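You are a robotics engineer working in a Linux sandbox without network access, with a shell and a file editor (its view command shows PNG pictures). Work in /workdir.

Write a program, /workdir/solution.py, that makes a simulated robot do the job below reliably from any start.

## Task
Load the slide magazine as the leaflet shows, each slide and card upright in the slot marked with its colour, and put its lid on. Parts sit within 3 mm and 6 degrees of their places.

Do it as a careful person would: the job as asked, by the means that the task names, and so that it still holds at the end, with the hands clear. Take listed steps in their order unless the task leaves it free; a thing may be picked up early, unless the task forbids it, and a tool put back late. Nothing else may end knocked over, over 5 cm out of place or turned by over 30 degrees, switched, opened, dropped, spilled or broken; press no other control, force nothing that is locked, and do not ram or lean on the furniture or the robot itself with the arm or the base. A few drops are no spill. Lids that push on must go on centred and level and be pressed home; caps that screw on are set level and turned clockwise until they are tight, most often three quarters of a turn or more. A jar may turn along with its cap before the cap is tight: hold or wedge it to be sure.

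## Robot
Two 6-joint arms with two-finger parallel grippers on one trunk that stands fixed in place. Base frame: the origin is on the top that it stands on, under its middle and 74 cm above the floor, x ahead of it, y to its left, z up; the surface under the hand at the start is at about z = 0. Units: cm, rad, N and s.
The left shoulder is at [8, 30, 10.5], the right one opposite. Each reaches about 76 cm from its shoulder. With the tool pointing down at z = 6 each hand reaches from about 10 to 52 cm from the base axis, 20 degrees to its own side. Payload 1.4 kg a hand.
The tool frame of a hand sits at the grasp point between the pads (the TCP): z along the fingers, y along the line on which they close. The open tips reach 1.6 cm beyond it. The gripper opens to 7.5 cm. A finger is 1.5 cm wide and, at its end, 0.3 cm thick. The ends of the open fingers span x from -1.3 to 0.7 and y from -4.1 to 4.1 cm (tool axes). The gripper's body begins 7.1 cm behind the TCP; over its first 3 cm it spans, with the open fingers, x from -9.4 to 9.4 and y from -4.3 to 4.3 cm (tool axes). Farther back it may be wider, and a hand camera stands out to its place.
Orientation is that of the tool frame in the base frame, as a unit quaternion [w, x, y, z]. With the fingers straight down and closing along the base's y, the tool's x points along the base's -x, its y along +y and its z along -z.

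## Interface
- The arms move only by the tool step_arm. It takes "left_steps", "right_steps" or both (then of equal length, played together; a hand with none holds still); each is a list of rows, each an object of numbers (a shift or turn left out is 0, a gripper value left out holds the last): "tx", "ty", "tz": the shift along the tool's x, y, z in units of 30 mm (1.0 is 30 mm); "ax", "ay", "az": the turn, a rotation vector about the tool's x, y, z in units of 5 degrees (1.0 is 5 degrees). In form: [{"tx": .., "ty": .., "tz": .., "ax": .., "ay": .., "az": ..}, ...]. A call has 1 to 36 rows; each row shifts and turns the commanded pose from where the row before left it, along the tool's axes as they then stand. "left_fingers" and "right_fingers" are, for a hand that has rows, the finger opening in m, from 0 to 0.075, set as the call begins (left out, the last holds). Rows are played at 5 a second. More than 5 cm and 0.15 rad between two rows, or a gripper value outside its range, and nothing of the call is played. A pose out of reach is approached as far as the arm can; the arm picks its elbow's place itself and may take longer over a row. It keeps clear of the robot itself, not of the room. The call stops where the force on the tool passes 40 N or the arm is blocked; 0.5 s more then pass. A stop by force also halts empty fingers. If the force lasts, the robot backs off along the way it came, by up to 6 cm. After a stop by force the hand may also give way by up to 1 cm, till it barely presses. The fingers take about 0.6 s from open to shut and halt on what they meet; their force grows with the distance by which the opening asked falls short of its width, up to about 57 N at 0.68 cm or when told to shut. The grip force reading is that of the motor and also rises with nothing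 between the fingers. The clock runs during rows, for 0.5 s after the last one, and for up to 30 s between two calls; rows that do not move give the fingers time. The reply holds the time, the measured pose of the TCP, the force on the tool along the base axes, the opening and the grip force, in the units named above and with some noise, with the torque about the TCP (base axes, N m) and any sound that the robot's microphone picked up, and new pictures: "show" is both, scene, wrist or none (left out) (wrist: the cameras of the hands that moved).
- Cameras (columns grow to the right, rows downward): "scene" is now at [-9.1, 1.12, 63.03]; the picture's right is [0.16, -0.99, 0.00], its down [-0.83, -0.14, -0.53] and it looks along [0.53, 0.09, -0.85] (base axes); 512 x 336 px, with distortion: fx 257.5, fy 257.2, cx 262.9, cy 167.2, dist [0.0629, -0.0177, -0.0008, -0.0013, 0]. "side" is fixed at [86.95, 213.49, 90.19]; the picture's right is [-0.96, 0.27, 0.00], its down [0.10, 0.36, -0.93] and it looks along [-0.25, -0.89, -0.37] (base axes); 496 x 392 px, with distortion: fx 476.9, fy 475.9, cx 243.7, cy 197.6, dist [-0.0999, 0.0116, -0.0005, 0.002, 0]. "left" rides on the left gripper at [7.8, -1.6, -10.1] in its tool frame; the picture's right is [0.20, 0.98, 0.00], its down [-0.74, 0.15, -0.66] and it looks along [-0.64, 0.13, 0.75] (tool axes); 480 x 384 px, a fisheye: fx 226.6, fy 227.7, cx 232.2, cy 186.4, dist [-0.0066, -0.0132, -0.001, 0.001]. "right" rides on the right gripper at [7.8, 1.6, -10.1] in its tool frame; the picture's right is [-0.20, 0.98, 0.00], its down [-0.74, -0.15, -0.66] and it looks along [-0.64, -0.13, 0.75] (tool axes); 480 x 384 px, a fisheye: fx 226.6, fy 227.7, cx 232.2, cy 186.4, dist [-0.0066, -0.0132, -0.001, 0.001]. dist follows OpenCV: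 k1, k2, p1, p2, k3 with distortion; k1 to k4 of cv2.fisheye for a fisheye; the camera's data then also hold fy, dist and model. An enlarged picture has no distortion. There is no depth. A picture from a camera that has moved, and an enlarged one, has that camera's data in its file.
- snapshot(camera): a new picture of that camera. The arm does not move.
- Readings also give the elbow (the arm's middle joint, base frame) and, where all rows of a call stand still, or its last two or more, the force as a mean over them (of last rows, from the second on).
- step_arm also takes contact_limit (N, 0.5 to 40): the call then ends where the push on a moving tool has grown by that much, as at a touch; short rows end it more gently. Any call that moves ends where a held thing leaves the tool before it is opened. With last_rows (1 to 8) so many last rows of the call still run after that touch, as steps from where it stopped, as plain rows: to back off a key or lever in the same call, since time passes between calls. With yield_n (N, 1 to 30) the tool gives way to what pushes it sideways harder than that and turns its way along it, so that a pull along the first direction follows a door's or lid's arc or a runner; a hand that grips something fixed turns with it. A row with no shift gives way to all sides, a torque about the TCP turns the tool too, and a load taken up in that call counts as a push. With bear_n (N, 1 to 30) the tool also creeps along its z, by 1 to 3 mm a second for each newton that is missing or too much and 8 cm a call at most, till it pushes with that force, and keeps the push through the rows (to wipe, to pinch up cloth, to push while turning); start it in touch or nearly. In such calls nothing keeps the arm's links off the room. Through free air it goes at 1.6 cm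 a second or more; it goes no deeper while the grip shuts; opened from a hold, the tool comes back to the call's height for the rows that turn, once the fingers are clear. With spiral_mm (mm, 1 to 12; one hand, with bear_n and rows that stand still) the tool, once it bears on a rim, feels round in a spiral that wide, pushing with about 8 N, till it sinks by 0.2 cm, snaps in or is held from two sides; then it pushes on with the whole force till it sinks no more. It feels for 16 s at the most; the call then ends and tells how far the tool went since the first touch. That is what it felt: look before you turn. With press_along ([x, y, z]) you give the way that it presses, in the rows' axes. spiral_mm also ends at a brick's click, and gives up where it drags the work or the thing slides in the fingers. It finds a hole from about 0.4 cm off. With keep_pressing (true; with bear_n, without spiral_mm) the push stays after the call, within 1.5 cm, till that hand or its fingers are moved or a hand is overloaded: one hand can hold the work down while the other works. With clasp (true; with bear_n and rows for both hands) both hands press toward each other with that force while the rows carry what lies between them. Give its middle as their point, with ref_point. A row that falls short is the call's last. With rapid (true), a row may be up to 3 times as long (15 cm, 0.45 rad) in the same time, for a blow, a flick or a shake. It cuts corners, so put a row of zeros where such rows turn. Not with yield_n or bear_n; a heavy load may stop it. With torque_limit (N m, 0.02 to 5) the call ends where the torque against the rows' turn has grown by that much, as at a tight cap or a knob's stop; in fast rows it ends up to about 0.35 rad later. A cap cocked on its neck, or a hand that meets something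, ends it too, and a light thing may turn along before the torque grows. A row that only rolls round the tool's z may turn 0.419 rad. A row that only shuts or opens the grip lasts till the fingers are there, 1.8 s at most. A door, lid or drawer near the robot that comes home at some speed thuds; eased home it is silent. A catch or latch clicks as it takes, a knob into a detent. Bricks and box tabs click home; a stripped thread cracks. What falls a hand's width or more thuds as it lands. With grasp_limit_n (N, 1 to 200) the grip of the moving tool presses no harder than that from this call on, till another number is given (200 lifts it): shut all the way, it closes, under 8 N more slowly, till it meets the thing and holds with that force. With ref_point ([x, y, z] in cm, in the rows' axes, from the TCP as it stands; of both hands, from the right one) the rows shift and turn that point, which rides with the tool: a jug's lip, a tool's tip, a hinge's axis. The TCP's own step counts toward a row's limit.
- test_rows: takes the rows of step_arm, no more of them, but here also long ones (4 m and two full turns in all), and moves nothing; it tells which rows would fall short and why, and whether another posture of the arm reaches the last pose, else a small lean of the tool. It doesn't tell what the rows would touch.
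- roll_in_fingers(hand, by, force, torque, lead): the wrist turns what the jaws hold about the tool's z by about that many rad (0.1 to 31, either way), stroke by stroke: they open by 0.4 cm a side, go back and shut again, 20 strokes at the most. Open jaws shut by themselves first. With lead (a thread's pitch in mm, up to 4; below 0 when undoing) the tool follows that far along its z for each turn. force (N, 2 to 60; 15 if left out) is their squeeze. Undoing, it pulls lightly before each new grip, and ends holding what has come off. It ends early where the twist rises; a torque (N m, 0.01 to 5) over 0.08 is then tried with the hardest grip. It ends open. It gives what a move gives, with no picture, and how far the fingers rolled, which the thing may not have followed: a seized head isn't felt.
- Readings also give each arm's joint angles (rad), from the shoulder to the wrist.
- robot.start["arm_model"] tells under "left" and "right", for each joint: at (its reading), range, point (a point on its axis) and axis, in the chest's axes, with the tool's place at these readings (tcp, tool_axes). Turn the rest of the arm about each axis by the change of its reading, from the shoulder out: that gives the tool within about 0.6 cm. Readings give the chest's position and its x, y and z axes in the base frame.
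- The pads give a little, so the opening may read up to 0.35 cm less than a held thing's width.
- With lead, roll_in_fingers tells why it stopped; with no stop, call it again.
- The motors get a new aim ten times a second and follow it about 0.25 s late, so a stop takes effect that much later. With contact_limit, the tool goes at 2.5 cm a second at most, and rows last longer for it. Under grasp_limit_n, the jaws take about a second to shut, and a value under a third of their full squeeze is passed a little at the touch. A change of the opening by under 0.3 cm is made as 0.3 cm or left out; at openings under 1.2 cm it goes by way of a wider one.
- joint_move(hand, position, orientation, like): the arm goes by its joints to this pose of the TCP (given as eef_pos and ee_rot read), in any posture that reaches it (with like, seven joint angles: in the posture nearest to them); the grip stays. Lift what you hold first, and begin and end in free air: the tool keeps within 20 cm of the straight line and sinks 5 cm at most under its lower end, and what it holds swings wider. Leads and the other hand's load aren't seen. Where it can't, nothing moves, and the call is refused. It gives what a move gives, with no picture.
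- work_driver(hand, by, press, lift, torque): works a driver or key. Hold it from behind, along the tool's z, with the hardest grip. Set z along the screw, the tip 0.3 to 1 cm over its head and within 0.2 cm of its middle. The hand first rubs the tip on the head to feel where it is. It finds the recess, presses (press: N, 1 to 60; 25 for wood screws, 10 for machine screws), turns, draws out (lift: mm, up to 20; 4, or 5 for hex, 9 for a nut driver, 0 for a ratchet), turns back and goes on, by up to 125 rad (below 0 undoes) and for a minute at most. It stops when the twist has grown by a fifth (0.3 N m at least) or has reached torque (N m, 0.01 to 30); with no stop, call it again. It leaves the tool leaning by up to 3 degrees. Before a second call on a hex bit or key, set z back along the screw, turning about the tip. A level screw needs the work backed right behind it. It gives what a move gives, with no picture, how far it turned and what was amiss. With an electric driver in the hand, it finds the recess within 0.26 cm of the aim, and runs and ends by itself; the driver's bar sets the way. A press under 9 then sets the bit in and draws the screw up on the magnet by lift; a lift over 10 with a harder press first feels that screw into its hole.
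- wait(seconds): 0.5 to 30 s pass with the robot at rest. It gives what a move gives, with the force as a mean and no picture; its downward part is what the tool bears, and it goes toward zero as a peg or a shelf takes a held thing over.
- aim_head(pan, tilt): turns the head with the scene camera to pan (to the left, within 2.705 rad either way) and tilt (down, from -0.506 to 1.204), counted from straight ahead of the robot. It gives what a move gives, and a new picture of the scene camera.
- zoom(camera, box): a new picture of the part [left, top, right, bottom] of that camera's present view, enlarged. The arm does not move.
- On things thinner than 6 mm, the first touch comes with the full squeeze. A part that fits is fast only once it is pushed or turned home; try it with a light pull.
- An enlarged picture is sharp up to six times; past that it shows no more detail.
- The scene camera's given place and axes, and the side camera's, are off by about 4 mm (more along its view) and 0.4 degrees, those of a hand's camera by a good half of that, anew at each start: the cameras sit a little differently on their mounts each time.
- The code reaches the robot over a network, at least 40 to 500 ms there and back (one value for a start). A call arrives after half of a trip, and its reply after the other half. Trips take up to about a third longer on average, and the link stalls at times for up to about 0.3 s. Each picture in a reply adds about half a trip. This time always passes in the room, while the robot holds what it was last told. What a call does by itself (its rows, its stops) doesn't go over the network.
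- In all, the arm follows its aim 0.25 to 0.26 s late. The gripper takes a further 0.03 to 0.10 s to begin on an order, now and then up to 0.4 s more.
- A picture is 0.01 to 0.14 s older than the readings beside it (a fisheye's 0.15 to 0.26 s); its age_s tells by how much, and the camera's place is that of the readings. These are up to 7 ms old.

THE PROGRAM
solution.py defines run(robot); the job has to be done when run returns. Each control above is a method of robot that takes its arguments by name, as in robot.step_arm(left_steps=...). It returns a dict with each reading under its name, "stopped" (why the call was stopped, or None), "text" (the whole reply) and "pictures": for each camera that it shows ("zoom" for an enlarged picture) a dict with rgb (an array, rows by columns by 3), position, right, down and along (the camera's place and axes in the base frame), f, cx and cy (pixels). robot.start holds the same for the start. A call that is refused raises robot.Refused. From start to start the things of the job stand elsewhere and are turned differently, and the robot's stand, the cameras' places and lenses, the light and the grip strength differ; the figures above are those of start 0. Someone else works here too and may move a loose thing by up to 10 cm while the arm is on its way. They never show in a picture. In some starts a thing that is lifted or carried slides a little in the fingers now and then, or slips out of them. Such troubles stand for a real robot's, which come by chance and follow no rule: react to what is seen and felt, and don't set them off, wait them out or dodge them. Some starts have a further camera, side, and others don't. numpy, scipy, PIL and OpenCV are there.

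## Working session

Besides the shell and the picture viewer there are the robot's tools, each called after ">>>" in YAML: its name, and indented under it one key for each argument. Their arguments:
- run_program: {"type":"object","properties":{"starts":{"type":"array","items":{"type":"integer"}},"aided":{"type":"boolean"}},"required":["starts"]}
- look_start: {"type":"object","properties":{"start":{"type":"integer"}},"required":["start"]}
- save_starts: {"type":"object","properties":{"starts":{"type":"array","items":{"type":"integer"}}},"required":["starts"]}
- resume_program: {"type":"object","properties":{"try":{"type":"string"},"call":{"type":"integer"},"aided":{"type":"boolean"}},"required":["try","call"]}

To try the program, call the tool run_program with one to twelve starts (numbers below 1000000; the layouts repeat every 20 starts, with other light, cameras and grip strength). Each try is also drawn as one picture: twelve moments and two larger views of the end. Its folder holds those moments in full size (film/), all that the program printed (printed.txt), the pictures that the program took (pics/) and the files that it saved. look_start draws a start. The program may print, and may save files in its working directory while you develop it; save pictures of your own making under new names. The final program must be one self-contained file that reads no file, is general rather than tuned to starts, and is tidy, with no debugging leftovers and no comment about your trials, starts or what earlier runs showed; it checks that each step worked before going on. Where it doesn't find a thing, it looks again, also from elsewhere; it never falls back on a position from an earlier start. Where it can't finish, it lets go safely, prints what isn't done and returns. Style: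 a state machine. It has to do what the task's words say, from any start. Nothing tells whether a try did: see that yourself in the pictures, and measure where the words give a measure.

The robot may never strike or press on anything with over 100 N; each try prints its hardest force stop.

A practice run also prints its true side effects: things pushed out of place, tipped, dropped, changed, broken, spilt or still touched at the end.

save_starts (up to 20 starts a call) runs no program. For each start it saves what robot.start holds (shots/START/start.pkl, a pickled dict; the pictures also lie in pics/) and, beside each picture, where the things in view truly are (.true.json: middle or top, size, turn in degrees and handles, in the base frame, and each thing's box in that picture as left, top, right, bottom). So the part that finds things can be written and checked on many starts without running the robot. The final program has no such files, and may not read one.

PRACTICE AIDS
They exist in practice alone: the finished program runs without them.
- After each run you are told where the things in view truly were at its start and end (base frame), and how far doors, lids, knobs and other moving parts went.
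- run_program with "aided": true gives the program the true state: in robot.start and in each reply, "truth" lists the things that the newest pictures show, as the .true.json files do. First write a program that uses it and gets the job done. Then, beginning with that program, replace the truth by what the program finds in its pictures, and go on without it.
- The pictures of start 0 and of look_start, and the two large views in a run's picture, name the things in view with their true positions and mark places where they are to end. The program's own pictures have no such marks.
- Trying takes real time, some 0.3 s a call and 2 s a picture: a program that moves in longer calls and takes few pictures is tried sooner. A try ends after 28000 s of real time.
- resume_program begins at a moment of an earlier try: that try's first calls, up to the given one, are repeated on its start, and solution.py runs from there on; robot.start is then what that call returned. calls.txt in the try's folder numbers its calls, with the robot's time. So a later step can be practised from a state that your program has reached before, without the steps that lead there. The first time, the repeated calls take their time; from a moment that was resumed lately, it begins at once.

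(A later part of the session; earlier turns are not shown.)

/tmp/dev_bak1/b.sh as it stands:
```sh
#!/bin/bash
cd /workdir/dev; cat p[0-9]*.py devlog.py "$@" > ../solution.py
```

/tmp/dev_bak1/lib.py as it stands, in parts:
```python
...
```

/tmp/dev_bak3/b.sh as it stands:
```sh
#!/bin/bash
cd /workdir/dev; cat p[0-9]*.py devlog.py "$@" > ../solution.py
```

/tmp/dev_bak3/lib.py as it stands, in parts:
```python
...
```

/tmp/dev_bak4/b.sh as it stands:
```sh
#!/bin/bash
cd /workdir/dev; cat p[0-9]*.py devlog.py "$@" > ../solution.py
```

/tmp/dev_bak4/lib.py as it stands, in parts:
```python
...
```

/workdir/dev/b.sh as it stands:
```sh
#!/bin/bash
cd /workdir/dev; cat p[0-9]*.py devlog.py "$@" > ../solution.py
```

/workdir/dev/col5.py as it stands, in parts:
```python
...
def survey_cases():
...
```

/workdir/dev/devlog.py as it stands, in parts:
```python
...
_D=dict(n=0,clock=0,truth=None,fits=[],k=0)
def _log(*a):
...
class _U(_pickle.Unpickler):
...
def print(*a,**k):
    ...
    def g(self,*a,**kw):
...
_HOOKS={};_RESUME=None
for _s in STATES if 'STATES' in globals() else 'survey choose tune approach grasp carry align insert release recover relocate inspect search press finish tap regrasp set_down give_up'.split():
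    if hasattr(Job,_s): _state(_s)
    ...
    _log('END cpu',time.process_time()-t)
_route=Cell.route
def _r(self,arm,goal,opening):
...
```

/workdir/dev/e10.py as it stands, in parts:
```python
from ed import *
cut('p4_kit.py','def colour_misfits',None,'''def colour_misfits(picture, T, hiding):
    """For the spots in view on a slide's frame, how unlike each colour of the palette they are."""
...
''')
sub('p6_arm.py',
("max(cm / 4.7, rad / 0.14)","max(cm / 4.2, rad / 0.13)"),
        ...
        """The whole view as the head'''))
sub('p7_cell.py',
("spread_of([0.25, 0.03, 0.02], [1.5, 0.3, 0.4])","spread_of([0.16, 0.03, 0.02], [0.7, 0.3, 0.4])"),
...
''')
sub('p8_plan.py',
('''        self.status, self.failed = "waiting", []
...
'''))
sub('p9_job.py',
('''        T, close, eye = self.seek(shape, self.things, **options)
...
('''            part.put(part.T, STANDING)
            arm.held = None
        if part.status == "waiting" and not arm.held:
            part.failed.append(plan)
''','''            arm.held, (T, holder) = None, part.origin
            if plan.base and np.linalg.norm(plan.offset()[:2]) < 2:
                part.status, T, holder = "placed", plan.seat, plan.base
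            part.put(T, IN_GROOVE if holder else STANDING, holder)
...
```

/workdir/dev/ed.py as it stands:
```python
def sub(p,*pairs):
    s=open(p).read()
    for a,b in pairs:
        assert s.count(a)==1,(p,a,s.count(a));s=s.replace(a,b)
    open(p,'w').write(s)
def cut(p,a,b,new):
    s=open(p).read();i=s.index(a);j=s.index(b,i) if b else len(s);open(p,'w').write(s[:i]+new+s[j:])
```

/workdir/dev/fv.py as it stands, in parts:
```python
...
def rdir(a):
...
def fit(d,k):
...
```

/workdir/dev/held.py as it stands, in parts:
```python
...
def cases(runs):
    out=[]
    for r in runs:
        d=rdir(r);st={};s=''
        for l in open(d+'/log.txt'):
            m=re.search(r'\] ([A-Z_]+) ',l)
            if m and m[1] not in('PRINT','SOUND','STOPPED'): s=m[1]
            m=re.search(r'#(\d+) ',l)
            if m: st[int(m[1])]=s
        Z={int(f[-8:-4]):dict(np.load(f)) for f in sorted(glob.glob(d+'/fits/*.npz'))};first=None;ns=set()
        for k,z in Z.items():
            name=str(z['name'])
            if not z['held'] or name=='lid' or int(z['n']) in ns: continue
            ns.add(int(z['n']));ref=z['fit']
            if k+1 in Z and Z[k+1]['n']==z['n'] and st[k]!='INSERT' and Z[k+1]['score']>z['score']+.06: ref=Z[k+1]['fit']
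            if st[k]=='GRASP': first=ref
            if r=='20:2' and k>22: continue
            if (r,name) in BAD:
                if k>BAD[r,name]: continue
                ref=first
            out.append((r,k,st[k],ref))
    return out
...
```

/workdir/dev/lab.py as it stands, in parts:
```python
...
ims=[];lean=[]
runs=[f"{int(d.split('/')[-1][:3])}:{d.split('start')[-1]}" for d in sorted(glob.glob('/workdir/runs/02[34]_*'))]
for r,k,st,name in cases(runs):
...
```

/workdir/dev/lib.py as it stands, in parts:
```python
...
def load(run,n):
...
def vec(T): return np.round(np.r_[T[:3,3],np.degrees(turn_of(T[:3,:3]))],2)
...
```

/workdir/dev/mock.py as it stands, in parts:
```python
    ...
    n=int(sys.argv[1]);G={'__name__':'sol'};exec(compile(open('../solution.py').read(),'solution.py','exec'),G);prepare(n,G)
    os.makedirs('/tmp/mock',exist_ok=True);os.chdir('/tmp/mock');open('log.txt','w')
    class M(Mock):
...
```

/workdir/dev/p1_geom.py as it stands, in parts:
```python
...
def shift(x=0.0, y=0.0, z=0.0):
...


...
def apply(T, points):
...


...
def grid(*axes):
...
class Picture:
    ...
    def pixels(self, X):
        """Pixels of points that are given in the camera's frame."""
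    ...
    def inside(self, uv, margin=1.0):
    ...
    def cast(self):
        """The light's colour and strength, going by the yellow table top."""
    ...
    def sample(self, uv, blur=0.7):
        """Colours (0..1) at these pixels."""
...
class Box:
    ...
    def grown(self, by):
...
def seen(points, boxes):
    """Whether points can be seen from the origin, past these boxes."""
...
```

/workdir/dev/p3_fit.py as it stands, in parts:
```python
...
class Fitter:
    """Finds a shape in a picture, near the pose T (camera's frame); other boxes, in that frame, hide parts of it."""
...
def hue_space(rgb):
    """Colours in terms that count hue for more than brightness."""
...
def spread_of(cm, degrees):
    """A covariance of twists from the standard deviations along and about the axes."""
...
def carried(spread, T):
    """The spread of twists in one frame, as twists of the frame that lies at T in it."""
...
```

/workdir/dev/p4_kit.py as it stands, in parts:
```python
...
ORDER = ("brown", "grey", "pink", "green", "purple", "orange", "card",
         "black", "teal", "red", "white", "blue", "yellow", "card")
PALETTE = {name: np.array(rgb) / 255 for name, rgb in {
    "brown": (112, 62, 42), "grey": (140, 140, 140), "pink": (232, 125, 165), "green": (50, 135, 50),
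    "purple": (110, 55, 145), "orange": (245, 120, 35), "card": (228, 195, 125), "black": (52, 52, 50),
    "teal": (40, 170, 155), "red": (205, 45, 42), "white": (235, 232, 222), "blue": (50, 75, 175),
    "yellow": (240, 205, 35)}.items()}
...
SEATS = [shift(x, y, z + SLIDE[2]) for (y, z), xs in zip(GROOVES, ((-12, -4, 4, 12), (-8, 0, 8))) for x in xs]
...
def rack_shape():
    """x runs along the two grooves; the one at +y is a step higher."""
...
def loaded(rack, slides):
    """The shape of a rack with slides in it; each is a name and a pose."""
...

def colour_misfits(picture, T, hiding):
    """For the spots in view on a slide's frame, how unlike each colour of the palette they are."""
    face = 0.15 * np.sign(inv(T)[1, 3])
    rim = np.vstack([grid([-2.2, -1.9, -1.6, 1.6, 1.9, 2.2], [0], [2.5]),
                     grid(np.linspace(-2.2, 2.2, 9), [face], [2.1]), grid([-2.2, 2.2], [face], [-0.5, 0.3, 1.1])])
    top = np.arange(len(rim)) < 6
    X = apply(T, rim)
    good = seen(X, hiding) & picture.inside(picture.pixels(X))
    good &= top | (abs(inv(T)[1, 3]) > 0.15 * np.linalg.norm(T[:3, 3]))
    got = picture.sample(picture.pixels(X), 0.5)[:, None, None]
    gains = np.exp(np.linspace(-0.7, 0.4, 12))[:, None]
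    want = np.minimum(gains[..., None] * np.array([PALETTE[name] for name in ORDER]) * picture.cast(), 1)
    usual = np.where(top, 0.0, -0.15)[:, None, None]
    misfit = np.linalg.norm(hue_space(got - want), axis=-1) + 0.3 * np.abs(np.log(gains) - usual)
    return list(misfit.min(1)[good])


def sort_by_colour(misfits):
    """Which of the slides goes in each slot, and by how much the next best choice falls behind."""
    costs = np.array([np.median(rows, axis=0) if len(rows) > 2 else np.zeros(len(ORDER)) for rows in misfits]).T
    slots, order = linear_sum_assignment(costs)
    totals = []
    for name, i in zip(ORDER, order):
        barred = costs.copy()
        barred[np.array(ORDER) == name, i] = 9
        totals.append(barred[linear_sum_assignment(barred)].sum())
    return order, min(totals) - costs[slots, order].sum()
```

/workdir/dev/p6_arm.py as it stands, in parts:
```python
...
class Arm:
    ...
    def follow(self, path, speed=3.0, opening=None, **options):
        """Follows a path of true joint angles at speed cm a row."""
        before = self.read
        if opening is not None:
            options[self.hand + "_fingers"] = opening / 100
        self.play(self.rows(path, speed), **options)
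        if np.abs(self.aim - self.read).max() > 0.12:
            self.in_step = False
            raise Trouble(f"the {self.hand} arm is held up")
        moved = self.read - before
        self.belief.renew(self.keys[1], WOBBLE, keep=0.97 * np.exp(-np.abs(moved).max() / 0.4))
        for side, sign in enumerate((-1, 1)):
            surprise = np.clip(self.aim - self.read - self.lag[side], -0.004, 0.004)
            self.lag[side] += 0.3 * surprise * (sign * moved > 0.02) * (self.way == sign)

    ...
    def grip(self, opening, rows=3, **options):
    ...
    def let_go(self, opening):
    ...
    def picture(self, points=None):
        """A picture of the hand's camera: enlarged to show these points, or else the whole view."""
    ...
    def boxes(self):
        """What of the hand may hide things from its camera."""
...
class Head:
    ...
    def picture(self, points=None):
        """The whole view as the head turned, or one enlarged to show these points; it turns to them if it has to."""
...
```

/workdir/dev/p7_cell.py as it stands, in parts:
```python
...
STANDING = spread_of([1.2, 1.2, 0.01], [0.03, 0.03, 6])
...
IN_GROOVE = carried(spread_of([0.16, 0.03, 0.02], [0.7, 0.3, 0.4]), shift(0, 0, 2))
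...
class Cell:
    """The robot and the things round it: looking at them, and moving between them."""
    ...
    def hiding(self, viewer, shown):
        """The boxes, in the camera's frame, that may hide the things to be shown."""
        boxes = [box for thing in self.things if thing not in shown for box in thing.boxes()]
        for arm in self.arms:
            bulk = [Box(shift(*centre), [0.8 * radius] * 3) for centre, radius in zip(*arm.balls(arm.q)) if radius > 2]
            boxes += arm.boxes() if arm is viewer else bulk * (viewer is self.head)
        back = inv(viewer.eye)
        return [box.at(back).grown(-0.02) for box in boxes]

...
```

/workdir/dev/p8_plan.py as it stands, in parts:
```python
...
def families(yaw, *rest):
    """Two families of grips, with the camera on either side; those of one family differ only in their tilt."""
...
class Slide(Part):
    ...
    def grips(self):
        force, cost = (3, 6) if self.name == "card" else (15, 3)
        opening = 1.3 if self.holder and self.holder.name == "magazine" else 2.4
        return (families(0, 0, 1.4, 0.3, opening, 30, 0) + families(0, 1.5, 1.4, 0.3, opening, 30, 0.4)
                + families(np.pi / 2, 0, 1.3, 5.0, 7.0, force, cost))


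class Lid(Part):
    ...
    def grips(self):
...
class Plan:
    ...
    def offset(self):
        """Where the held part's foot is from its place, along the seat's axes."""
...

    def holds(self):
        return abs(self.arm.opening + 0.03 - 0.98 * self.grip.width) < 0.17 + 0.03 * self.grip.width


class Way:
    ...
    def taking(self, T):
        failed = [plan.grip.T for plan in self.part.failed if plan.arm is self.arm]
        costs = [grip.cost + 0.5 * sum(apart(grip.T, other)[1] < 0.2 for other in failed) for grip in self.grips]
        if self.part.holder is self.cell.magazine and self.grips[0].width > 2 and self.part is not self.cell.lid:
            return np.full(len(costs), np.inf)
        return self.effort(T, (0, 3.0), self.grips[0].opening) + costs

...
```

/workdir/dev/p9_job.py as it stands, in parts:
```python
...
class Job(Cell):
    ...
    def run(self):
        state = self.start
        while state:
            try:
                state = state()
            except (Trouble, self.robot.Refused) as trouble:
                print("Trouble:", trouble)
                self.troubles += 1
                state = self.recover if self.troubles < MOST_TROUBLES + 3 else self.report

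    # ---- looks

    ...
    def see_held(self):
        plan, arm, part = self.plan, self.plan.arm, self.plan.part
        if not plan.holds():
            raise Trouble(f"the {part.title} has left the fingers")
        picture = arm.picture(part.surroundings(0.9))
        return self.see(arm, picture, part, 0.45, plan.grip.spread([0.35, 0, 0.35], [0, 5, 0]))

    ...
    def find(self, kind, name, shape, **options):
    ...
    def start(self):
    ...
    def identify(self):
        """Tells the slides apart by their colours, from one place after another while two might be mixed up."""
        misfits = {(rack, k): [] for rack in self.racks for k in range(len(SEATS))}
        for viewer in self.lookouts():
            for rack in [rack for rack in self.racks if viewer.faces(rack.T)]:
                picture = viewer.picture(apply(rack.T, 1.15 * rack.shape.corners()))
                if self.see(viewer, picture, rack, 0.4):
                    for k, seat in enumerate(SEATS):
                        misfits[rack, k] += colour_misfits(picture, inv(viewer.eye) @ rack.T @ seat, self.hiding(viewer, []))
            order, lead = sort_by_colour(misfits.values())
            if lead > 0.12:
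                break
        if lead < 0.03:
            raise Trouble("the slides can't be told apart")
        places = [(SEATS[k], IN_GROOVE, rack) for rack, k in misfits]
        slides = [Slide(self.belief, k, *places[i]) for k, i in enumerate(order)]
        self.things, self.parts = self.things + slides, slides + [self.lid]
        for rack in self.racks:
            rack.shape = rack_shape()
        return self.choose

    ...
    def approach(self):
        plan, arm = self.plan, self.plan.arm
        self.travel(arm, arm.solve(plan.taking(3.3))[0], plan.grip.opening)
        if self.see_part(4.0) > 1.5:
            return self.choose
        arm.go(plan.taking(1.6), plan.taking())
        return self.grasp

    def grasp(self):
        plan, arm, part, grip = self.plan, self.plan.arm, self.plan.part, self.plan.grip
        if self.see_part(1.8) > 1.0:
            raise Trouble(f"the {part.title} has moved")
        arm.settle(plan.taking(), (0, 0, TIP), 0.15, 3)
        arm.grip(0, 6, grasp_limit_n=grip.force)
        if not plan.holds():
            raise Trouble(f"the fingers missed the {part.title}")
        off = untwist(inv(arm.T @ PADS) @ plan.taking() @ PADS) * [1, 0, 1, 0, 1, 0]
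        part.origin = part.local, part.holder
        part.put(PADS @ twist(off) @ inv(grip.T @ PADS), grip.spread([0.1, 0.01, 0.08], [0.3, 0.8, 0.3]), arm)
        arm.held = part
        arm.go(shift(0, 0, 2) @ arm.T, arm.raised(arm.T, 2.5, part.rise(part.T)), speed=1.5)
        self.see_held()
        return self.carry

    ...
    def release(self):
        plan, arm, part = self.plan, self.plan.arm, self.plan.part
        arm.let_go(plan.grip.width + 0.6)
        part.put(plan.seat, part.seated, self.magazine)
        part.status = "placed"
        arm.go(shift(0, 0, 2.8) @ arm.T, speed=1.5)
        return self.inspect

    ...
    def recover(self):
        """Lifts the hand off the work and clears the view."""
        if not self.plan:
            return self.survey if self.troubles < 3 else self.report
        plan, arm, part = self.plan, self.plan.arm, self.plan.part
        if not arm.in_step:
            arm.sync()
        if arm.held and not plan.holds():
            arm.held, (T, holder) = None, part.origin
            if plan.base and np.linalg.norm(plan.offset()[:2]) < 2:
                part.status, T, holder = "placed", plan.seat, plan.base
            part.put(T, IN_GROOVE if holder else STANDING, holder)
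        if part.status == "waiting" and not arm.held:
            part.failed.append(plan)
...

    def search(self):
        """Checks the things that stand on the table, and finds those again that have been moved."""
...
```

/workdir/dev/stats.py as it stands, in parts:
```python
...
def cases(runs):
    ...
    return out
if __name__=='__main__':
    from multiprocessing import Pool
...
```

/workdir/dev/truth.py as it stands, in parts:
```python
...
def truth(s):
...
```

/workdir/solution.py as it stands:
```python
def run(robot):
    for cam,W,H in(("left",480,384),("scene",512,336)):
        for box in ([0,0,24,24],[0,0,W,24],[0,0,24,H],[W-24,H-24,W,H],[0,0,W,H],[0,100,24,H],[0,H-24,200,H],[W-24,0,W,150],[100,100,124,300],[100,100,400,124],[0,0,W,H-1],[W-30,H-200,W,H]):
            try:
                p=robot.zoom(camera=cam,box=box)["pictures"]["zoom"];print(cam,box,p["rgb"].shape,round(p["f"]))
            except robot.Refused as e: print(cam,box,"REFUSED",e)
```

```bash
cd /workdir/dev; cat > e11.py <<'EOF'
from ed import *
sub('p6_arm.py',("max() > 0.12:","max() > 0.1:"))
sub('p7_cell.py',('''        for arm in self.arms:
            bulk = [Box(shift(*centre), [0.8 * radius] * 3) for centre, radius in zip(*arm.balls(arm.q)) if radius > 2]
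            boxes += arm.boxes() if arm is viewer else bulk * (viewer is self.head)
''','''        if viewer is self.head:
            balls = [ball for arm in self.arms for ball in zip(*arm.balls(arm.q))]
            boxes += [Box(shift(*centre), [0.8 * radius] * 3) for centre, radius in balls if radius > 2]
        else:
            boxes += viewer.boxes()
'''))
sub('p8_plan.py',('''        force, cost = (3, 6) if self.name == "card" else (15, 3)
        opening = 1.3 if self.holder and self.holder.name == "magazine" else 2.4
        return (families(0, 0, 1.4, 0.3, opening, 30, 0) + families(0, 1.5, 1.4, 0.3, opening, 30, 0.4)
''','''        """By its faces or its edges; among the others in the magazine only by its faces, with the fingers close."""
        if self.holder and self.holder.name == "magazine":
            return families(0, 0, 1.4, 0.3, 1.3, 30, 0)
        force, cost = (3, 6) if self.name == "card" else (15, 3)
        return (families(0, 0, 1.4, 0.3, 2.4, 30, 0) + families(0, 1.5, 1.4, 0.3, 2.4, 30, 0.4)
'''),
('''        if self.part.holder is self.cell.magazine and self.grips[0].width > 2 and self.part is not self.cell.lid:
            return np.full(len(costs), np.inf)
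''',''),
('''    def holds(self):''','''    def leave(self):
        """From now on the part is taken to stand in its seat."""
        self.part.put(self.seat, self.part.seated, self.base)
        self.part.status = "placed"

    def holds(self):'''))
sub('p9_job.py',
('''        part.origin = part.local, part.holder
''','''        part.origin = part.local, IN_GROOVE if part.holder else STANDING, part.holder
'''),
('''            arm.held, (T, holder) = None, part.origin
            if plan.base and np.linalg.norm(plan.offset()[:2]) < 2:
                part.status, T, holder = "placed", plan.seat, plan.base
            part.put(T, IN_GROOVE if holder else STANDING, holder)
''','''            arm.held = None
            if plan.base and np.linalg.norm(plan.offset()[:2]) < 2:
                plan.leave()
            else:
                part.put(*part.origin)
'''),
('''        plan, arm, part = self.plan, self.plan.arm, self.plan.part
        arm.let_go(plan.grip.width + 0.6)
        part.put(plan.seat, part.seated, self.magazine)
        part.status = "placed"
''','''        plan, arm = self.plan, self.plan.arm
        arm.let_go(plan.grip.width + 0.6)
        plan.leave()
'''),
('''        part.put(plan.seat, part.seated, self.magazine)
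        return self.inspect
''','''        plan.leave()
        return self.inspect
'''),
('''                self.troubles += 1
''','''                self.troubles += 1
                for arm in self.arms:
                    arm.in_step &= isinstance(trouble, Trouble)
'''))
sub('devlog.py',("'survey choose","'survey identify choose"),
("_route=Cell.route","""_sbc=sort_by_colour
def sort_by_colour(m):
    r=_sbc(m);_log('    colours',r[0].tolist(),round(r[1],2),[len(x) for x in m]);return r
_route=Cell.route"""))
EOF
python3 e11.py; ./b.sh; cat > mall.sh <<'EOF'
#!/bin/bash
# mock over layouts; one line each
cd /workdir/dev
one(){ MOCKDIR=/tmp/mock$1 python3 mock.py $1 > /tmp/mock$1.out 2>&1; echo "$1: $(grep -c SET_DOWN /tmp/mock$1/log.txt) stops; $(grep APPROACH /tmp/mock$1/log.txt | python3 -c "
import sys,re
o=[]
for l in sys.stdin:
    w=l.split();g=[float(x) for x in re.search(r'grip=\[(.*?)\]',l)[1].split()];c=float(re.search(r'cost=(\S+)',l)[1])
    e=w[4]!='lid' and abs(g[3])>60 and abs(g[4])>60
    o.append(w[3][0]+('E' if e else '')+(f'({w[4][:3]} {c:.1f})' if c>2.5 else ''))
print(' '.join(o))") $(tail -3 /tmp/mock$1.out | tr '\n' ' ' | cut -c1-200)"; }
export -f one
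printf '%s\n' "$@" | xargs -P2 -I{} bash -c 'one {}'
EOF
chmod +x mall.sh; sed -i "s#os.makedirs('/tmp/mock',exist_ok=True);os.chdir('/tmp/mock')#D=os.environ.get('MOCKDIR','/tmp/mock');os.makedirs(D,exist_ok=True);os.chdir(D)#" mock.py; time ./mall.sh $(seq 0 18)
```

```text
1: 0 stops; l l l l l l l l l l l l l l l The magazine is loaded and its lid is on. 
0: 0 stops; l l l l l l l l l l l l l l l The magazine is loaded and its lid is on. 
3: 0 stops; l l l l l l l l l l l l l l l The magazine is loaded and its lid is on. 
2: 0 stops; l(bro 2.7) l l l l l l l(bla 4.0) l l l l l l l The magazine is loaded and its lid is on. 
4: 0 stops; r r r r r r r r r r r r r r r The magazine is loaded and its lid is on. 
5: 0 stops; r r r r r r r r r r r r r r r The magazine is loaded and its lid is on. 
6: 0 stops; l l l l l l(ora 3.2) l l l l l l l l l The magazine is loaded and its lid is on. 
7: 0 stops; r r r r r r r r r r r r r r r The magazine is loaded and its lid is on. 
8: 0 stops; l l l l l l l l l l l l l l l The magazine is loaded and its lid is on. 
9: 0 stops; r r r r rE(pur 4.6) r r r r r r r r r r The magazine is loaded and its lid is on. 
10: 0 stops; l lE(gre 4.2) l(pin 3.0) l l l l l l lE(red 4.6) l l l l l The magazine is loaded and its lid is on. 
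11: 0 stops; l l l l l l l l l l l l l l l The magazine is loaded and its lid is on. 
12: 0 stops; l l l l l l l l l l l l l l l The magazine is loaded and its lid is on. 
13: 0 stops; r r r r r l l l r l r r r r r The magazine is loaded and its lid is on. 
14: 0 stops; l l l l l l l l l l l l l l r(lid 4.9) The magazine is loaded and its lid is on. 
15: 0 stops; l l l l l l l l l l l l l l l The magazine is loaded and its lid is on. 
16: 0 stops; l l(gre 4.0) l(pin 3.3) l l l l l l lE(red 4.3) l l l l l The magazine is loaded and its lid is on. 
18: 0 stops; l l l l l l l l l l l l l l l The magazine is loaded and its lid is on. 
17: 5 stops; r r r r r r r rE(bla 4.1) r(tea 3.1) r r r rE(yel 5.6) r r(lid 5.1) l(lid 2.5) The magazine is loaded and its lid is on. 
real	1m43.211s
user	3m19.831s
sys	0m2.232s
```

```bash
cd /workdir/dev; cat > x2.py <<'EOF'
_sbc2=sort_by_colour;_prev=[0]*14
def sort_by_colour(m):
    m=list(m);r=_sbc2(m);new=[x[p:] for x,p in zip(m,_prev)];_prev[:]=[len(x) for x in m]
    j=_D['job'];pl=[rk.T@s for rk in j.racks for s in SEATS]
    tr=[min(_T0,key=lambda t:np.linalg.norm(np.array(t['centre'])[:2]-P[:2,3]))['name'] for P in pl]
    best=[ORDER[np.median(x,0).argmin()] if len(x)>2 else '-' for x in new]
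    _log('   VIEW ok' if all(n in tr[i] for n,i in zip(ORDER,r[0])) else '   VIEW WRONG',round(r[1],2),'seen',sum(b!='-' for b in best),'misread',[(t[:6],b) for t,b in zip(tr,best) if b!='-' and b not in t])
    return r[0],min(r[1],.1)
_T0=[]
def _h(j): _T0[:]=[t for t in j.robot.start['truth'] if 'slide' in t['name'] and 'maga' not in t['name'] or 'card' in t['name']]
_HOOKS['identify']=_h;_HOOKS['choose']=lambda j:False
EOF
./b.sh x2.py; python3 -c "
import json,glob
print(json.load(open(glob.glob('/workdir/shots/2/pics/*scene*.true.json')[0])) if glob.glob('/workdir/shots/2/pics/*scene*.true.json') else '')" | cut -c1-400
```

```text
{'time_s': 0.0, 'things': [{'name': 'slide magazine', 'centre': [23.0, 29.5, 1.9], 'size': [10.8, 16.5, 3.8], 'yaw': -85.0, 'tilt': 0, 'foot_top_z': [0.0, 3.8], 'box': [255, 131, 298, 179]}, {'name': 'index card', 'centre': [9.4, -3.5, 3.8], 'size': [5.0, 0.3, 5.9], 'yaw': -116.0, 'tilt': 0, 'foot_top_z': [0.8, 6.7], 'box': [329, 237, 345, 259]}, {'name': 'yellow slide', 'centre': [16.3, 11.0, 3.3
```

>>> run_program:
  starts: [1002,6,17]
  aided: true

```text
start 1002: the program ran to its end; ended at 109 s after 43 calls; force stops 0; side effects: none; picture: runs/026_start1002/film.png
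truly, at the start (base frame, cm): slide magazine middle [23.0, 29.5, 1.9], turned -85.0 degrees; index card middle [9.4, -3.5, 3.8], turned -116.0 degrees; yellow slide middle [16.3, 11.0, 3.3], turned -116.0 degrees; blue slide middle [12.9, 3.8, 3.3], turned -116.0 degrees; white slide middle [20.5, 4.5, 4.5], turned -116.0 degrees; red slide middle [26.4, 59.6, 4.5], turned -118.0 degrees; teal slide middle [24.0, 11.7, 4.5], turned -116.0 degrees; black slide middle [19.8, 18.2, 3.3], turned -116.0 degrees; index card middle [18.7, 59.2, 3.8], turned -118.0 degrees; orange slide middle [22.4, 66.3, 3.3], turned -118.0 degrees; purple slide middle [17.1, -2.7, 4.5], turned -116.0 degrees; green slide middle [15.0, 52.1, 3.3], turned -118.0 degrees; pink slide middle [18.9, 45.5, 4.5], turned -118.0 degrees; grey slide middle [22.7, 52.6, 4.5], turned -118.0 degrees; brown slide middle [11.2, 45.0, 3.3], turned -118.0 degrees; magazine lid middle [38.9, 4.7, 3.6], turned -130.0 degrees
truly, at the end (base frame, cm): slide magazine middle [23.0, 29.5, 1.9], turned -85.0 degrees; index card middle [9.4, -3.5, 3.8], turned -116.0 degrees; yellow slide middle [16.3, 11.0, 3.3], turned -116.0 degrees; blue slide middle [12.9, 3.8, 3.3], turned -116.0 degrees; white slide middle [20.5, 4.5, 4.5], turned -116.0 degrees; red slide middle [26.4, 59.6, 4.5], turned -118.0 degrees; teal slide middle [24.0, 11.7, 4.5], turned -116.0 degrees; black slide middle [19.8, 18.2, 3.3], turned -116.0 degrees; index card middle [18.7, 59.2, 3.8], turned -118.0 degrees; orange slide middle [22.4, 66.3, 3.3], turned -118.0 degrees; purple slide middle [17.1, -2.7, 4.5], turned -116.0 degrees; green slide middle [15.0, 52.1, 3.3], turned -118.0 degrees; pink slide middle [18.9, 45.5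, 4.5], turned -118.0 degrees; grey slide middle [22.7, 52.6, 4.5], turned -118.0 degrees; brown slide middle [11.2, 45.0, 3.3], turned -118.0 degrees; magazine lid middle [38.9, 4.7, 3.6], turned -130.0 degrees

start 6: the program ran to its end; ended at 103 s after 43 calls; force stops 0; side effects: none; picture: runs/026_start6/film.png
truly, at the start (base frame, cm): slide magazine middle [40.2, 16.1, 1.9], turned -140.0 degrees; index card middle [12.5, -5.3, 3.8], turned -135.0 degrees; yellow slide middle [23.7, 6.1, 3.3], turned -135.0 degrees; blue slide middle [18.1, 0.4, 3.3], turned -135.0 degrees; white slide middle [25.6, -1.4, 4.5], turned -135.0 degrees; red slide middle [68.6, 37.3, 4.5], turned -136.0 degrees; teal slide middle [31.2, 4.2, 4.5], turned -135.0 degrees; black slide middle [29.4, 11.7, 3.3], turned -135.0 degrees; index card middle [61.1, 39.3, 3.8], turned -136.0 degrees; orange slide middle [66.9, 44.9, 3.3], turned -136.0 degrees; purple slide middle [20.0, -7.1, 4.5], turned -135.0 degrees; green slide middle [55.3, 33.8, 3.3], turned -136.0 degrees; pink slide middle [57.0, 26.3, 4.5], turned -136.0 degrees; grey slide middle [62.8, 31.8, 4.5], turned -136.0 degrees; brown slide middle [49.6, 28.3, 3.3], turned -136.0 degrees; magazine lid middle [32.3, -20.5, 3.6], turned -92.0 degrees
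truly, at the end (base frame, cm): slide magazine middle [40.2, 16.1, 1.9], turned -140.0 degrees; index card middle [12.5, -5.3, 3.8], turned -135.0 degrees; yellow slide middle [23.7, 6.1, 3.3], turned -135.0 degrees; blue slide middle [18.1, 0.4, 3.3], turned -135.0 degrees; white slide middle [25.6, -1.4, 4.5], turned -135.0 degrees; red slide middle [68.6, 37.3, 4.5], turned -136.0 degrees; teal slide middle [31.2, 4.2, 4.5], turned -135.0 degrees; black slide middle [29.4, 11.7, 3.3], turned -135.0 degrees; index card middle [61.1, 39.3, 3.8], turned -136.0 degrees; orange slide middle [66.9, 44.9, 3.3], turned -136.0 degrees; purple slide middle [20.0, -7.1, 4.5], turned -135.0 degrees; green slide middle [55.3, 33.8, 3.3], turned -136.0 degrees; pink slide middle [57.0, 26.3, 4.5], turned -136.0 degrees; grey slide middle [62.8, 31.8, 4.5], turned -136.0 degrees; brown slide middle [49.6, 28.3, 3.3], turned -136.0 degrees; magazine lid middle [32.3, -20.5, 3.6], turned -92.0 degrees

start 17: the program ran to its end; ended at 107 s after 43 calls; force stops 0; side effects: none; picture: runs/026_start17/film.png
truly, at the start (base frame, cm): slide magazine middle [20.0, -20.9, 1.9], turned -138.0 degrees; index card middle [61.3, -46.8, 3.8], turned -16.0 degrees; yellow slide middle [45.9, -42.4, 3.3], turned -16.0 degrees; blue slide middle [53.6, -44.6, 3.3], turned -16.0 degrees; white slide middle [51.6, -37.2, 4.5], turned -16.0 degrees; red slide middle [20.7, 3.5, 4.5], turned -31.0 degrees; teal slide middle [43.9, -35.0, 4.5], turned -16.0 degrees; black slide middle [38.3, -40.2, 3.3], turned -16.0 degrees; index card middle [20.8, -4.2, 3.8], turned -31.0 degrees; orange slide middle [13.9, -0.2, 3.3], turned -31.0 degrees; purple slide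 middle [59.3, -39.4, 4.5], turned -16.0 degrees; green slide middle [27.7, -8.3, 3.3], turned -31.0 degrees; pink slide middle [34.5, -4.7, 4.5], turned -31.0 degrees; grey slide middle [27.6, -0.6, 4.5], turned -31.0 degrees; brown slide middle [34.6, -12.4, 3.3], turned -31.0 degrees; magazine lid middle [74.1, -30.0, 3.6], turned 86.0 degrees
truly, at the end (base frame, cm): slide magazine middle [20.0, -20.9, 1.9], turned -138.0 degrees; index card middle [61.3, -46.8, 3.8], turned -16.0 degrees; yellow slide middle [45.9, -42.4, 3.3], turned -16.0 degrees; blue slide middle [53.6, -44.6, 3.3], turned -16.0 degrees; white slide middle [51.6, -37.2, 4.5], turned -16.0 degrees; red slide middle [20.7, 3.5, 4.5], turned -31.0 degrees; teal slide middle [43.9, -35.0, 4.5], turned -16.0 degrees; black slide middle [38.3, -40.2, 3.3], turned -16.0 degrees; index card middle [20.8, -4.2, 3.8], turned -31.0 degrees; orange slide middle [13.9, -0.2, 3.3], turned -31.0 degrees; purple slide middle [59.3, -39.4, 4.5], turned -16.0 degrees; green slide middle [27.7, -8.3, 3.3], turned -31.0 degrees; pink slide middle [34.5, -4.7, 4.5], turned -31.0 degrees; grey slide middle [27.6, -0.6, 4.5], turned -31.0 degrees; brown slide middle [34.6, -12.4, 3.3], turned -31.0 degrees; magazine lid middle [74.1, -30.0, 3.6], turned 86.0 degrees
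```

```bash
cd /workdir; for s in 1002 6 17; do echo $s; grep -E "VIEW|PRINT|Trace" runs/026_start$s/log.txt | cut -c1-260; done; grep -E "#" runs/026_start1002/log.txt | cut -c1-150
```

```text
1002
[24 52s]    VIEW WRONG 0.0 seen 11 misread []
[27 56s]    VIEW WRONG 0.0 seen 12 misread []
[31 68s]    VIEW WRONG 0.0 seen 10 misread []
[33 74s]    VIEW ok 0.22 seen 7 misread [('index ', 'brown'), ('green ', 'black')]
[34 80s]    VIEW ok 0.22 seen 0 misread []
[36 83s]    VIEW ok 0.22 seen 7 misread []
[38 93s]    VIEW ok 0.22 seen 0 misread []
[39 97s]    VIEW ok 0.22 seen 0 misread []
[42 100s]    VIEW ok 0.19 seen 14 misread [('blue s', 'black'), ('index ', 'brown'), ('green ', 'black'), ('grey s', 'card'), ('pink s', 'brown')]
6
[22 42s]    VIEW ok 0.25 seen 14 misread []
[25 49s]    VIEW ok 0.25 seen 14 misread []
[30 62s]    VIEW ok 0.25 seen 14 misread []
[31 68s]    VIEW ok 0.25 seen 0 misread []
[33 71s]    VIEW ok 0.25 seen 7 misread []
[36 76s]    VIEW ok 0.24 seen 13 misread [('white ', 'card')]
[38 88s]    VIEW ok 0.24 seen 0 misread []
[39 91s]    VIEW ok 0.24 seen 0 misread []
[42 95s]    VIEW ok 0.24 seen 14 misread [('blue s', 'black'), ('index ', 'brown'), ('teal s', 'grey')]
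17
[23 47s]    VIEW ok 0.1 seen 14 misread [('blue s', 'black'), ('index ', 'brown'), ('teal s', 'green'), ('white ', 'card'), ('purple', 'black')]
[28 61s]    VIEW ok 0.12 seen 14 misread [('blue s', 'black'), ('index ', 'brown'), ('teal s', 'green'), ('white ', 'card')]
[31 65s]    VIEW ok 0.12 seen 14 misread [('blue s', 'black'), ('index ', 'brown'), ('teal s', 'green'), ('white ', 'card')]
[32 74s]    VIEW ok 0.12 seen 0 misread []
[35 78s]    VIEW ok 0.12 seen 13 misread [('yellow', 'brown'), ('blue s', 'black'), ('index ', 'brown'), ('teal s', 'green'), ('white ', 'card'), ('purple', 'black'), ('orange', 'red'), ('index ', 'brown'), ('green ', 'black'), ('grey s', 'brown')]
[38 90s]    VIEW ok 0.16 seen 6 misread []
[40 96s]    VIEW ok 0.17 seen 7 misread []
[42 101s]    VIEW ok 0.17 seen 7 misread [('pink s', 'card')]
[22 48s]   #1   rack     s=0.79 c=0.91 n=334 d=[ 0.01  0.    0.1  -0.09  0.28 -0.  ] sd=[1.37 1.38 0.66] x2=0
[24 52s]   #2   rack     s=0.68 c=0.67 n=146 d=[-0.25  0.34  0.07  0.12  0.09 -0.08] sd=[1.3  1.32 0.18] x2=0
[26 56s]   #3   rack     s=0.81 c=0.82 n=306 d=[ 0.12 -0.17  0.01 -0.14 -0.    0.  ] sd=[0.29 0.3  0.11] x2=1
[27 56s]   #4   rack     s=0.84 c=0.63 n=298 d=[-0.02  0.02  0.06 -0.02  0.03  0.06] sd=[0.14 0.17 0.11] x2=0
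[29 63s]   #5   rack     s=0.77 c=0.82 n=307 d=[ 0.01 -0.08  0.01 -0.08 -0.03 -0.01] sd=[0.14 0.14 0.09] x2=0
[31 68s]   #6   rack     s=0.69 c=0.66 n=155 d=[ 0.01 -0.02  0.    0.02  0.02  0.  ] sd=[0.12 0.12 0.09] x2=0
[33 74s]   #7   rack     s=0.83 c=0.78 n=302 d=[ 1.34  0.54 -0.34 -0.09 -2.83  0.68] sd=[2.11 1.49 1.11] x2=5
[36 83s]   #8   rack     s=0.49 c=0.88 n=308 d=[-0.53  0.15 -0.14 -0.43  0.47  0.72] sd=[0.17 0.26 0.1 ] x2=13
[41 100s]   #9   rack     s=0.81 c=0.69 n=366 d=[-2.6  -1.23  1.54  1.34  3.97  2.25] sd=[2.12 1.67 1.49] x2=7
[42 100s]   #10   rack     s=0.73 c=0.47 n=274 d=[-0.02 -0.01 -0.03  0.29  0.01  0.09] sd=[0.12 0.18 0.19] x2=1
```

```bash
cd /workdir/dev; cat > col6.py <<'EOF'
from col5 import *
def names(layout,T):
    tr=[t for t in truth(layout) if t['name'].endswith(' slide') or 'card' in t['name']]
    o=[min(tr,key=lambda t:np.linalg.norm(np.array(t['centre'])[:2]-(T@s)[:2,3]))['name'].split() for s in SEATS]
    return ['card' if 'card' in n else n[0] for n in o]
D=[];full=loaded(rack_shape(),[("slide",s) for s in SEATS])
for d,job,o in survey_cases():
    s=int(d.split('start')[-1])
    if s in(1002,106): continue
    v=[]
    for r,p in o:
        m=Fitter(p,full,inv(p.T)@r.T).find(spread_of(.3,.5));p.blurs={}
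        v.append((p,m.T,[b.at(m.T).grown(-.02) for b in full.boxes],names(s%20,r.T)))
    D.append((d.split('/')[-1],v))
for s in(1002,6,17):
    d=rdir(f'26:{s}');G={}
    for f in sorted(glob.glob(d+'/fits/*.npz')):
        z=fit(d,int(f[-8:-4]));T=z['fit'];n=names(s%20,z['eye']@T)
        if z['score']>.4: G.setdefault('red' in n,[]).append((z['pic'],T,z['F'].hiding+[b.at(T).grown(-.02) for b in full.boxes],n))
    for i in range(max(map(len,G.values()))): D.append((f'26:{s}/{i}',[g[min(i,len(g)-1)] for g in G.values()]))
pickle.dump(D,open('/tmp/col6.pkl','wb'));print(len(D))
EOF
python3 col6.py; cat > col7.py <<'EOF'
from lib import *
D=pickle.load(open('/tmp/col6.pkl','rb'))
PAL=np.array([PALETTE[n] for n in ORDER])
def samples(picture,T,hiding):
    face=.15*np.sign(inv(T)[1,3])
    rim=np.vstack([grid([-2.2,-1.9,-1.6,1.6,1.9,2.2],[0],[2.5]),grid(np.linspace(-2.2,2.2,9),[face],[2.1]),grid([-2.2,2.2],[face],[-.5,.3,1.1])])
    top=np.arange(len(rim))<6;X=apply(T,rim);good=seen(X,hiding)&picture.inside(picture.pixels(X))
    good&=top|(abs(inv(T)[1,3])>.15*np.linalg.norm(T[:3,3]))
    got=picture.sample(picture.pixels(X),.5)
    return got[good&top],got[good&~top],picture.cast()
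S=[(n,[(samples(p,T@s,h),nm) for p,T,h,names in v for s,nm in zip(SEATS,names)]) for n,v in D]
def mis(got,cast,usual,w,tint=0,lo=-.7):
    g=np.linspace(lo,.4,14)[:,None]
    want=np.minimum(np.exp(g[...,None]+np.minimum(g[...,None],0)*tint*np.array([-.15,0,.45]))*PAL*cast,1)
    return (np.linalg.norm(hue_space(got[:,None,None]-want),axis=-1)+w*np.abs(g-usual)).min(1)
def lead(C,names):
    C=np.array(C).T;true=[];names=list(names)
    for n in ORDER: i=names.index(n);true.append(i);names[i]=None
    tot=[]
    for n,i in zip(ORDER,true):
        B=C.copy();B[np.array(ORDER)==n,i]=9;tot.append(B[linear_sum_assignment(B)].sum())
    return min(tot)-C[range(14),true].sum()
def old(t,f,c):
    r=np.vstack([mis(t,c,0,.3),mis(f,c,-.15,.3)]);return np.median(r,0) if len(r)>2 else np.zeros(14)
def mk(wt,usual,w,tint,lo):
    def new(t,f,c):
        o=[(wt,np.median(mis(t,c,0,.3),0))] if len(t)>1 else []
        if len(f)>2: o.append((1-wt,np.median(mis(f,c,usual,w,tint,lo),0)))
        return sum(a*b for a,b in o)/sum(a for a,b in o) if o else np.zeros(14)
    return new
def mk2(usual,w,tint,lo):
    def new(t,f,c):
        r=np.vstack([mis(t,c,0,.3),mis(f,c,usual,w,tint,lo)]);return np.median(r,0) if len(r)>2 else np.zeros(14)
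    return new
for name,fn in [('old',old),('half',mk(.5,-.15,.3,0,-.7)),('top',mk(.99,-.15,.3,0,-.7)),('half tint',mk(.5,-.3,.3,1,-1)),('half tint w.15',mk(.5,-.3,.15,1,-1)),('med tint',mk2(-.3,.3,1,-1)),('med tint w.2',mk2(-.3,.2,1,-1)),('.35 tint',mk(.35,-.3,.3,1,-1))]:
    L=np.array([lead([fn(*s) for s,_ in v],[n for _,n in v]) for _,v in S])
    print(f'{name:16s}',np.percentile(L[:22],[0,10,50]).round(2),L[22:].round(2))
EOF
python3 col7.py
```

```text
39Traceback (most recent call last):
  File "/workdir/dev/col7.py", line 36, in <module>
    L=np.array([lead([fn(*s) for s,_ in v],[n for _,n in v]) for _,v in S])
                ~~~~^^^^^^^^^^^^^^^^^^^^^^^^^^^^^^^^^^^^^^^^
  File "/workdir/dev/col7.py", line 18, in lead
    for n in ORDER: i=names.index(n);true.append(i);names[i]=None
                      ~~~~~~~~~~~^^^
ValueError: 'card' is not in list
```

```bash
cd /workdir/dev; python3 - <<'EOF'
s=open('col7.py').read()
s=s.replace("def mis(","S=[(n,v) for n,v in S if sorted(x for _,x in v)==sorted(ORDER) or print('skip',n)]\ndef mis(").replace("L[:22]","L[:K]").replace("L[22:]","L[K:]").replace("def lead(","K=sum(':' not in n for n,_ in S);print([n for n,_ in S[K:]])\ndef lead(")
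open('col7.py','w').write(s)
EOF
python3 col7.py
```

```text
skip 023_start512
skip 26:17/4
['26:1002/0', '26:1002/1', '26:1002/2', '26:1002/3', '26:1002/4', '26:6/0', '26:6/1', '26:6/2', '26:6/3', '26:6/4', '26:6/5', '26:17/0', '26:17/1', '26:17/2', '26:17/3', '26:17/5']
old              [0.15 0.2  0.25] [ 0.   -0.    0.    0.19  0.09  0.25  0.25  0.25  0.16  0.08  0.1   0.1   0.14  0.12 -0.22  0.02]
half             [0.23 0.24 0.27] [ 0.    0.    0.    0.26  0.23  0.27  0.27  0.27  0.18  0.12  0.23  0.22  0.23  0.21 -0.12  0.07]
top              [0.24 0.29 0.29] [ 0.    0.    0.    0.29  0.25  0.29  0.29  0.29  0.21  0.07  0.19  0.28  0.26  0.25 -0.35 -0.06]
half tint        [0.23 0.3  0.33] [ 0.    0.    0.    0.32  0.22  0.37  0.37  0.36  0.29  0.11  0.23  0.28  0.27  0.26 -0.11  0.08]
half tint w.15   [0.23 0.3  0.31] [ 0.    0.    0.    0.28  0.19  0.32  0.32  0.32  0.27  0.11  0.21  0.27  0.27  0.26 -0.08  0.07]
med tint         [0.22 0.25 0.3 ] [ 0.    0.    0.    0.2   0.11  0.3   0.33  0.3   0.36  0.11  0.21  0.18  0.19  0.18 -0.09  0.03]
med tint w.2     [0.2  0.24 0.29] [ 0.    0.    0.    0.2   0.12  0.3   0.32  0.3   0.36  0.12  0.23  0.17  0.17  0.18 -0.06  0.05]
.35 tint         [0.23 0.29 0.33] [ 0.    0.    0.    0.29  0.2   0.35  0.36  0.35  0.32  0.12  0.23  0.26  0.27  0.26 -0.03  0.07]
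```

```bash
cd /workdir/dev; cat > e12.py <<'EOF'
from ed import *
cut('p4_kit.py','def colour_misfits','def sort_by','''def colour_misfits(picture, T, hiding):
    """How unlike the colour of each slot a slide's top edge and its face are, as far as they are in view."""
    aside = inv(T)[1, 3] / np.linalg.norm(T[:3, 3])
    edge, y = grid([-2.2, -1.9, -1.6, 1.6, 1.9, 2.2], [0], [2.5]), 0.15 * np.sign(aside)
    face = np.vstack([grid(np.linspace(-2.2, 2.2, 9), [y], [2.1]), grid([-2.2, 2.2], [y], [-0.5, 0.3, 1.1])])
    light, misfits = np.linspace(-1, 0.4, 15)[:, None], []
    for points, usual, tint in [(edge, 0, 0)] + [(face, -0.3, np.array([-0.15, 0, 0.45]))] * int(abs(aside) > 0.15):
        X = apply(T, points)
        got = picture.sample(picture.pixels(X), 0.5)[seen(X, hiding) & picture.inside(picture.pixels(X))]
        gains = np.exp(light + np.minimum(light, 0) * tint) * picture.cast()
        want = np.minimum(gains[:, None] * [PALETTE[name] for name in ORDER], 1)
        misfit = np.linalg.norm(hue_space(got[:, None, None] - want), axis=-1) + 0.3 * np.abs(light - usual)
        if len(got) > 2:
            misfits.append(np.median(misfit.min(1), axis=0))
    return misfits


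''')
sub('p4_kit.py',("np.median(rows, axis=0) if len(rows) > 2 else","np.mean(rows, axis=0) if rows else"))
sub('p9_job.py',("lead > 0.12","lead > 0.15"))
EOF
python3 e12.py; cat > col8.py <<'EOF'
from lib import *
D=pickle.load(open('/tmp/col6.pkl','rb'));o=[]
for n,v in D:
    m=[colour_misfits(p,T@s,h) for p,T,h,_ in v for s in SEATS];nm=[x for *_,ns in v for x in ns]
    order,lead=sort_by_colour(m);o.append(f"{n[-9:]} {lead:.2f}{'' if all(nm[i]==k for k,i in zip(ORDER,order)) else ' WRONG'}")
print('; '.join(o))
EOF
python3 col8.py; cat > rf2.py <<'EOF'
"""refit the cards with the present model"""
from stats import *
def one(c):
    r,k,st,name=c;z=fit(rdir(r),k);F=z['F'];S=z['S']
    if st=='APPROACH': S=S-carried(spread_of([.19,0,0],[1.3,0,0]),shift(0,0,2)) if S[0,0]>.06 else S
    m=F.find(S);return st+('H' if z['held'] else ''),float(z['score']),m.score,m.colour,vec(inv(F.T)@m.T),vec(inv(F.T)@z['fit']),r,k
if __name__=='__main__':
    from multiprocessing import Pool
    runs=[f"{int(d.split('/')[-1][:3])}:{d.split('start')[-1]}" for d in sorted(glob.glob('/workdir/runs/02[34]_*')) if '1002' not in d]
    cs=[c for c in cases(runs) if c[3]=='card']
    with Pool(2) as p: R=p.map(one,cs,8)
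    for st in sorted({r[0] for r in R}):
        v=[r for r in R if r[0]==st];print(st,len(v),'old',np.percentile([r[1] for r in v],[0,5,50]).round(2),'new',np.percentile([r[2] for r in v],[0,5,50]).round(2),'d old',np.percentile(np.abs([r[5] for r in v]),95,axis=0).round(2),'new',np.percentile(np.abs([r[4] for r in v]),95,axis=0).round(2))
        if st in('APPROACH','INSPECT'): print([(r[6],r[7],round(r[2],2),r[4].round(1).tolist()) for r in v if r[2]<.5 or abs(r[4][0])>.2 or abs(r[4][3])>2])
EOF
python3 rf2.py
```

```text
22_start0 0.33; 22_start1 0.32; 2_start13 0.36; 22_start3 0.34; 22_start5 0.37; 22_start9 0.33; _start207 0.36; 3_start25 0.33; _start310 0.31; _start411 0.33; _start512 0.32 WRONG; _start614 0.34; _start715 0.36; _start816 0.30; _start918 0.31; start1104 0.36; start1208 0.34; start1317 0.30; start1427 0.36; start1510 0.23; start1615 0.37; start1700 0.34; 26:1002/0 0.00 WRONG; 26:1002/1 0.00 WRONG; 26:1002/2 0.00 WRONG; 26:1002/3 0.32; 26:1002/4 0.23; 26:6/0 0.37; 26:6/1 0.37; 26:6/2 0.37; 26:6/3 0.30; 26:6/4 0.10; 26:6/5 0.23; 26:17/0 0.28; 26:17/1 0.27; 26:17/2 0.26; 26:17/3 0.05 WRONG; 26:17/4 0.01 WRONG; 26:17/5 0.08
ALIGNH 43 old [0.63 0.65 0.76] new [0.65 0.67 0.76] d old [0.01 0.01 0.02 0.06 0.13 0.09] new [0.01 0.01 0.01 0.05 0.13 0.09]
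APPROACH 38 old [0.26 0.5  0.72] new [0.3  0.49 0.73] d old [0.19 0.08 0.01 1.19 0.06 0.13] new [0.09 0.05 0.01 0.39 0.06 0.11]
[('24:1317', 179, np.float64(0.35), [-0.0, 0.0, -0.0, -0.1, 0.0, 0.0]), ('24:1317', 204, np.float64(0.3), [-0.0, 0.0, -0.0, -0.0, -0.0, -0.1])]
CARRYH 35 old [0.44 0.68 0.77] new [0.46 0.7  0.79] d old [0.02 0.01 0.02 0.08 0.17 0.11] new [0.02 0.01 0.02 0.07 0.18 0.1 ]
GRASP 37 old [0.34 0.43 0.72] new [0.38 0.43 0.73] d old [0.07 0.06 0.04 0.35 0.08 0.17] new [0.06 0.04 0.04 0.27 0.08 0.15]
GRASPH 35 old [0.25 0.49 0.75] new [0.35 0.51 0.76] d old [0.2  0.02 0.13 0.2  0.87 0.21] new [0.21 0.02 0.13 0.19 0.83 0.16]
INSERTH 43 old [0.6  0.62 0.74] new [0.62 0.62 0.73] d old [0.01 0.01 0.01 0.03 0.1  0.06] new [0.01 0.01 0.01 0.04 0.09 0.06]
INSPECT 34 old [0.59 0.61 0.71] new [0.59 0.61 0.69] d old [0.05 0.06 0.02 0.74 0.26 0.27] new [0.06 0.06 0.02 0.76 0.27 0.26]
[]
SET_DOWNH 1 old [0.7 0.7 0.7] new [0.73 0.73 0.73] d old [0.   0.   0.   0.01 0.02 0.07] new [0.   0.   0.   0.01 0.03 0.07]
```

```bash
cd /workdir/dev; cat > x3.py <<'EOF'
_F=set()
def _once(k):
    if k in _F: return False
    _F.add(k);return True
def _carry(j):
    p=j.plan
    if p.part.name=='grey' and _once('wrong'): p.seat=shift(0,-.8,0)@p.seat;_F.add('shifted')
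def _rel(j):
    p=j.plan
    if 'shifted' in _F and _once('back'): p.seat=shift(0,.8,0)@p.seat
_go=Arm.go
def _g(self,*a,**k):
    if self.held and self.held.name=='pink' and _once('drop'):
        self.grip(1.5);_go(self,shift(0,0,3)@self.T);self.grip(0,5)
    return _go(self,*a,**k)
Arm.go=_g
def _ch(j):
    if j.parts[3].status=='done': return j.finish
_HOOKS.update(carry=_carry,release=_rel,choose=_ch)
EOF
./b.sh x3.py; ./mall.sh 8
```

```text
8: 0 stops; l l l l Not in place: purple slide, orange slide, card, black slide, teal slide, red slide, white slide, blue slide, yellow slide, card, lid 
```

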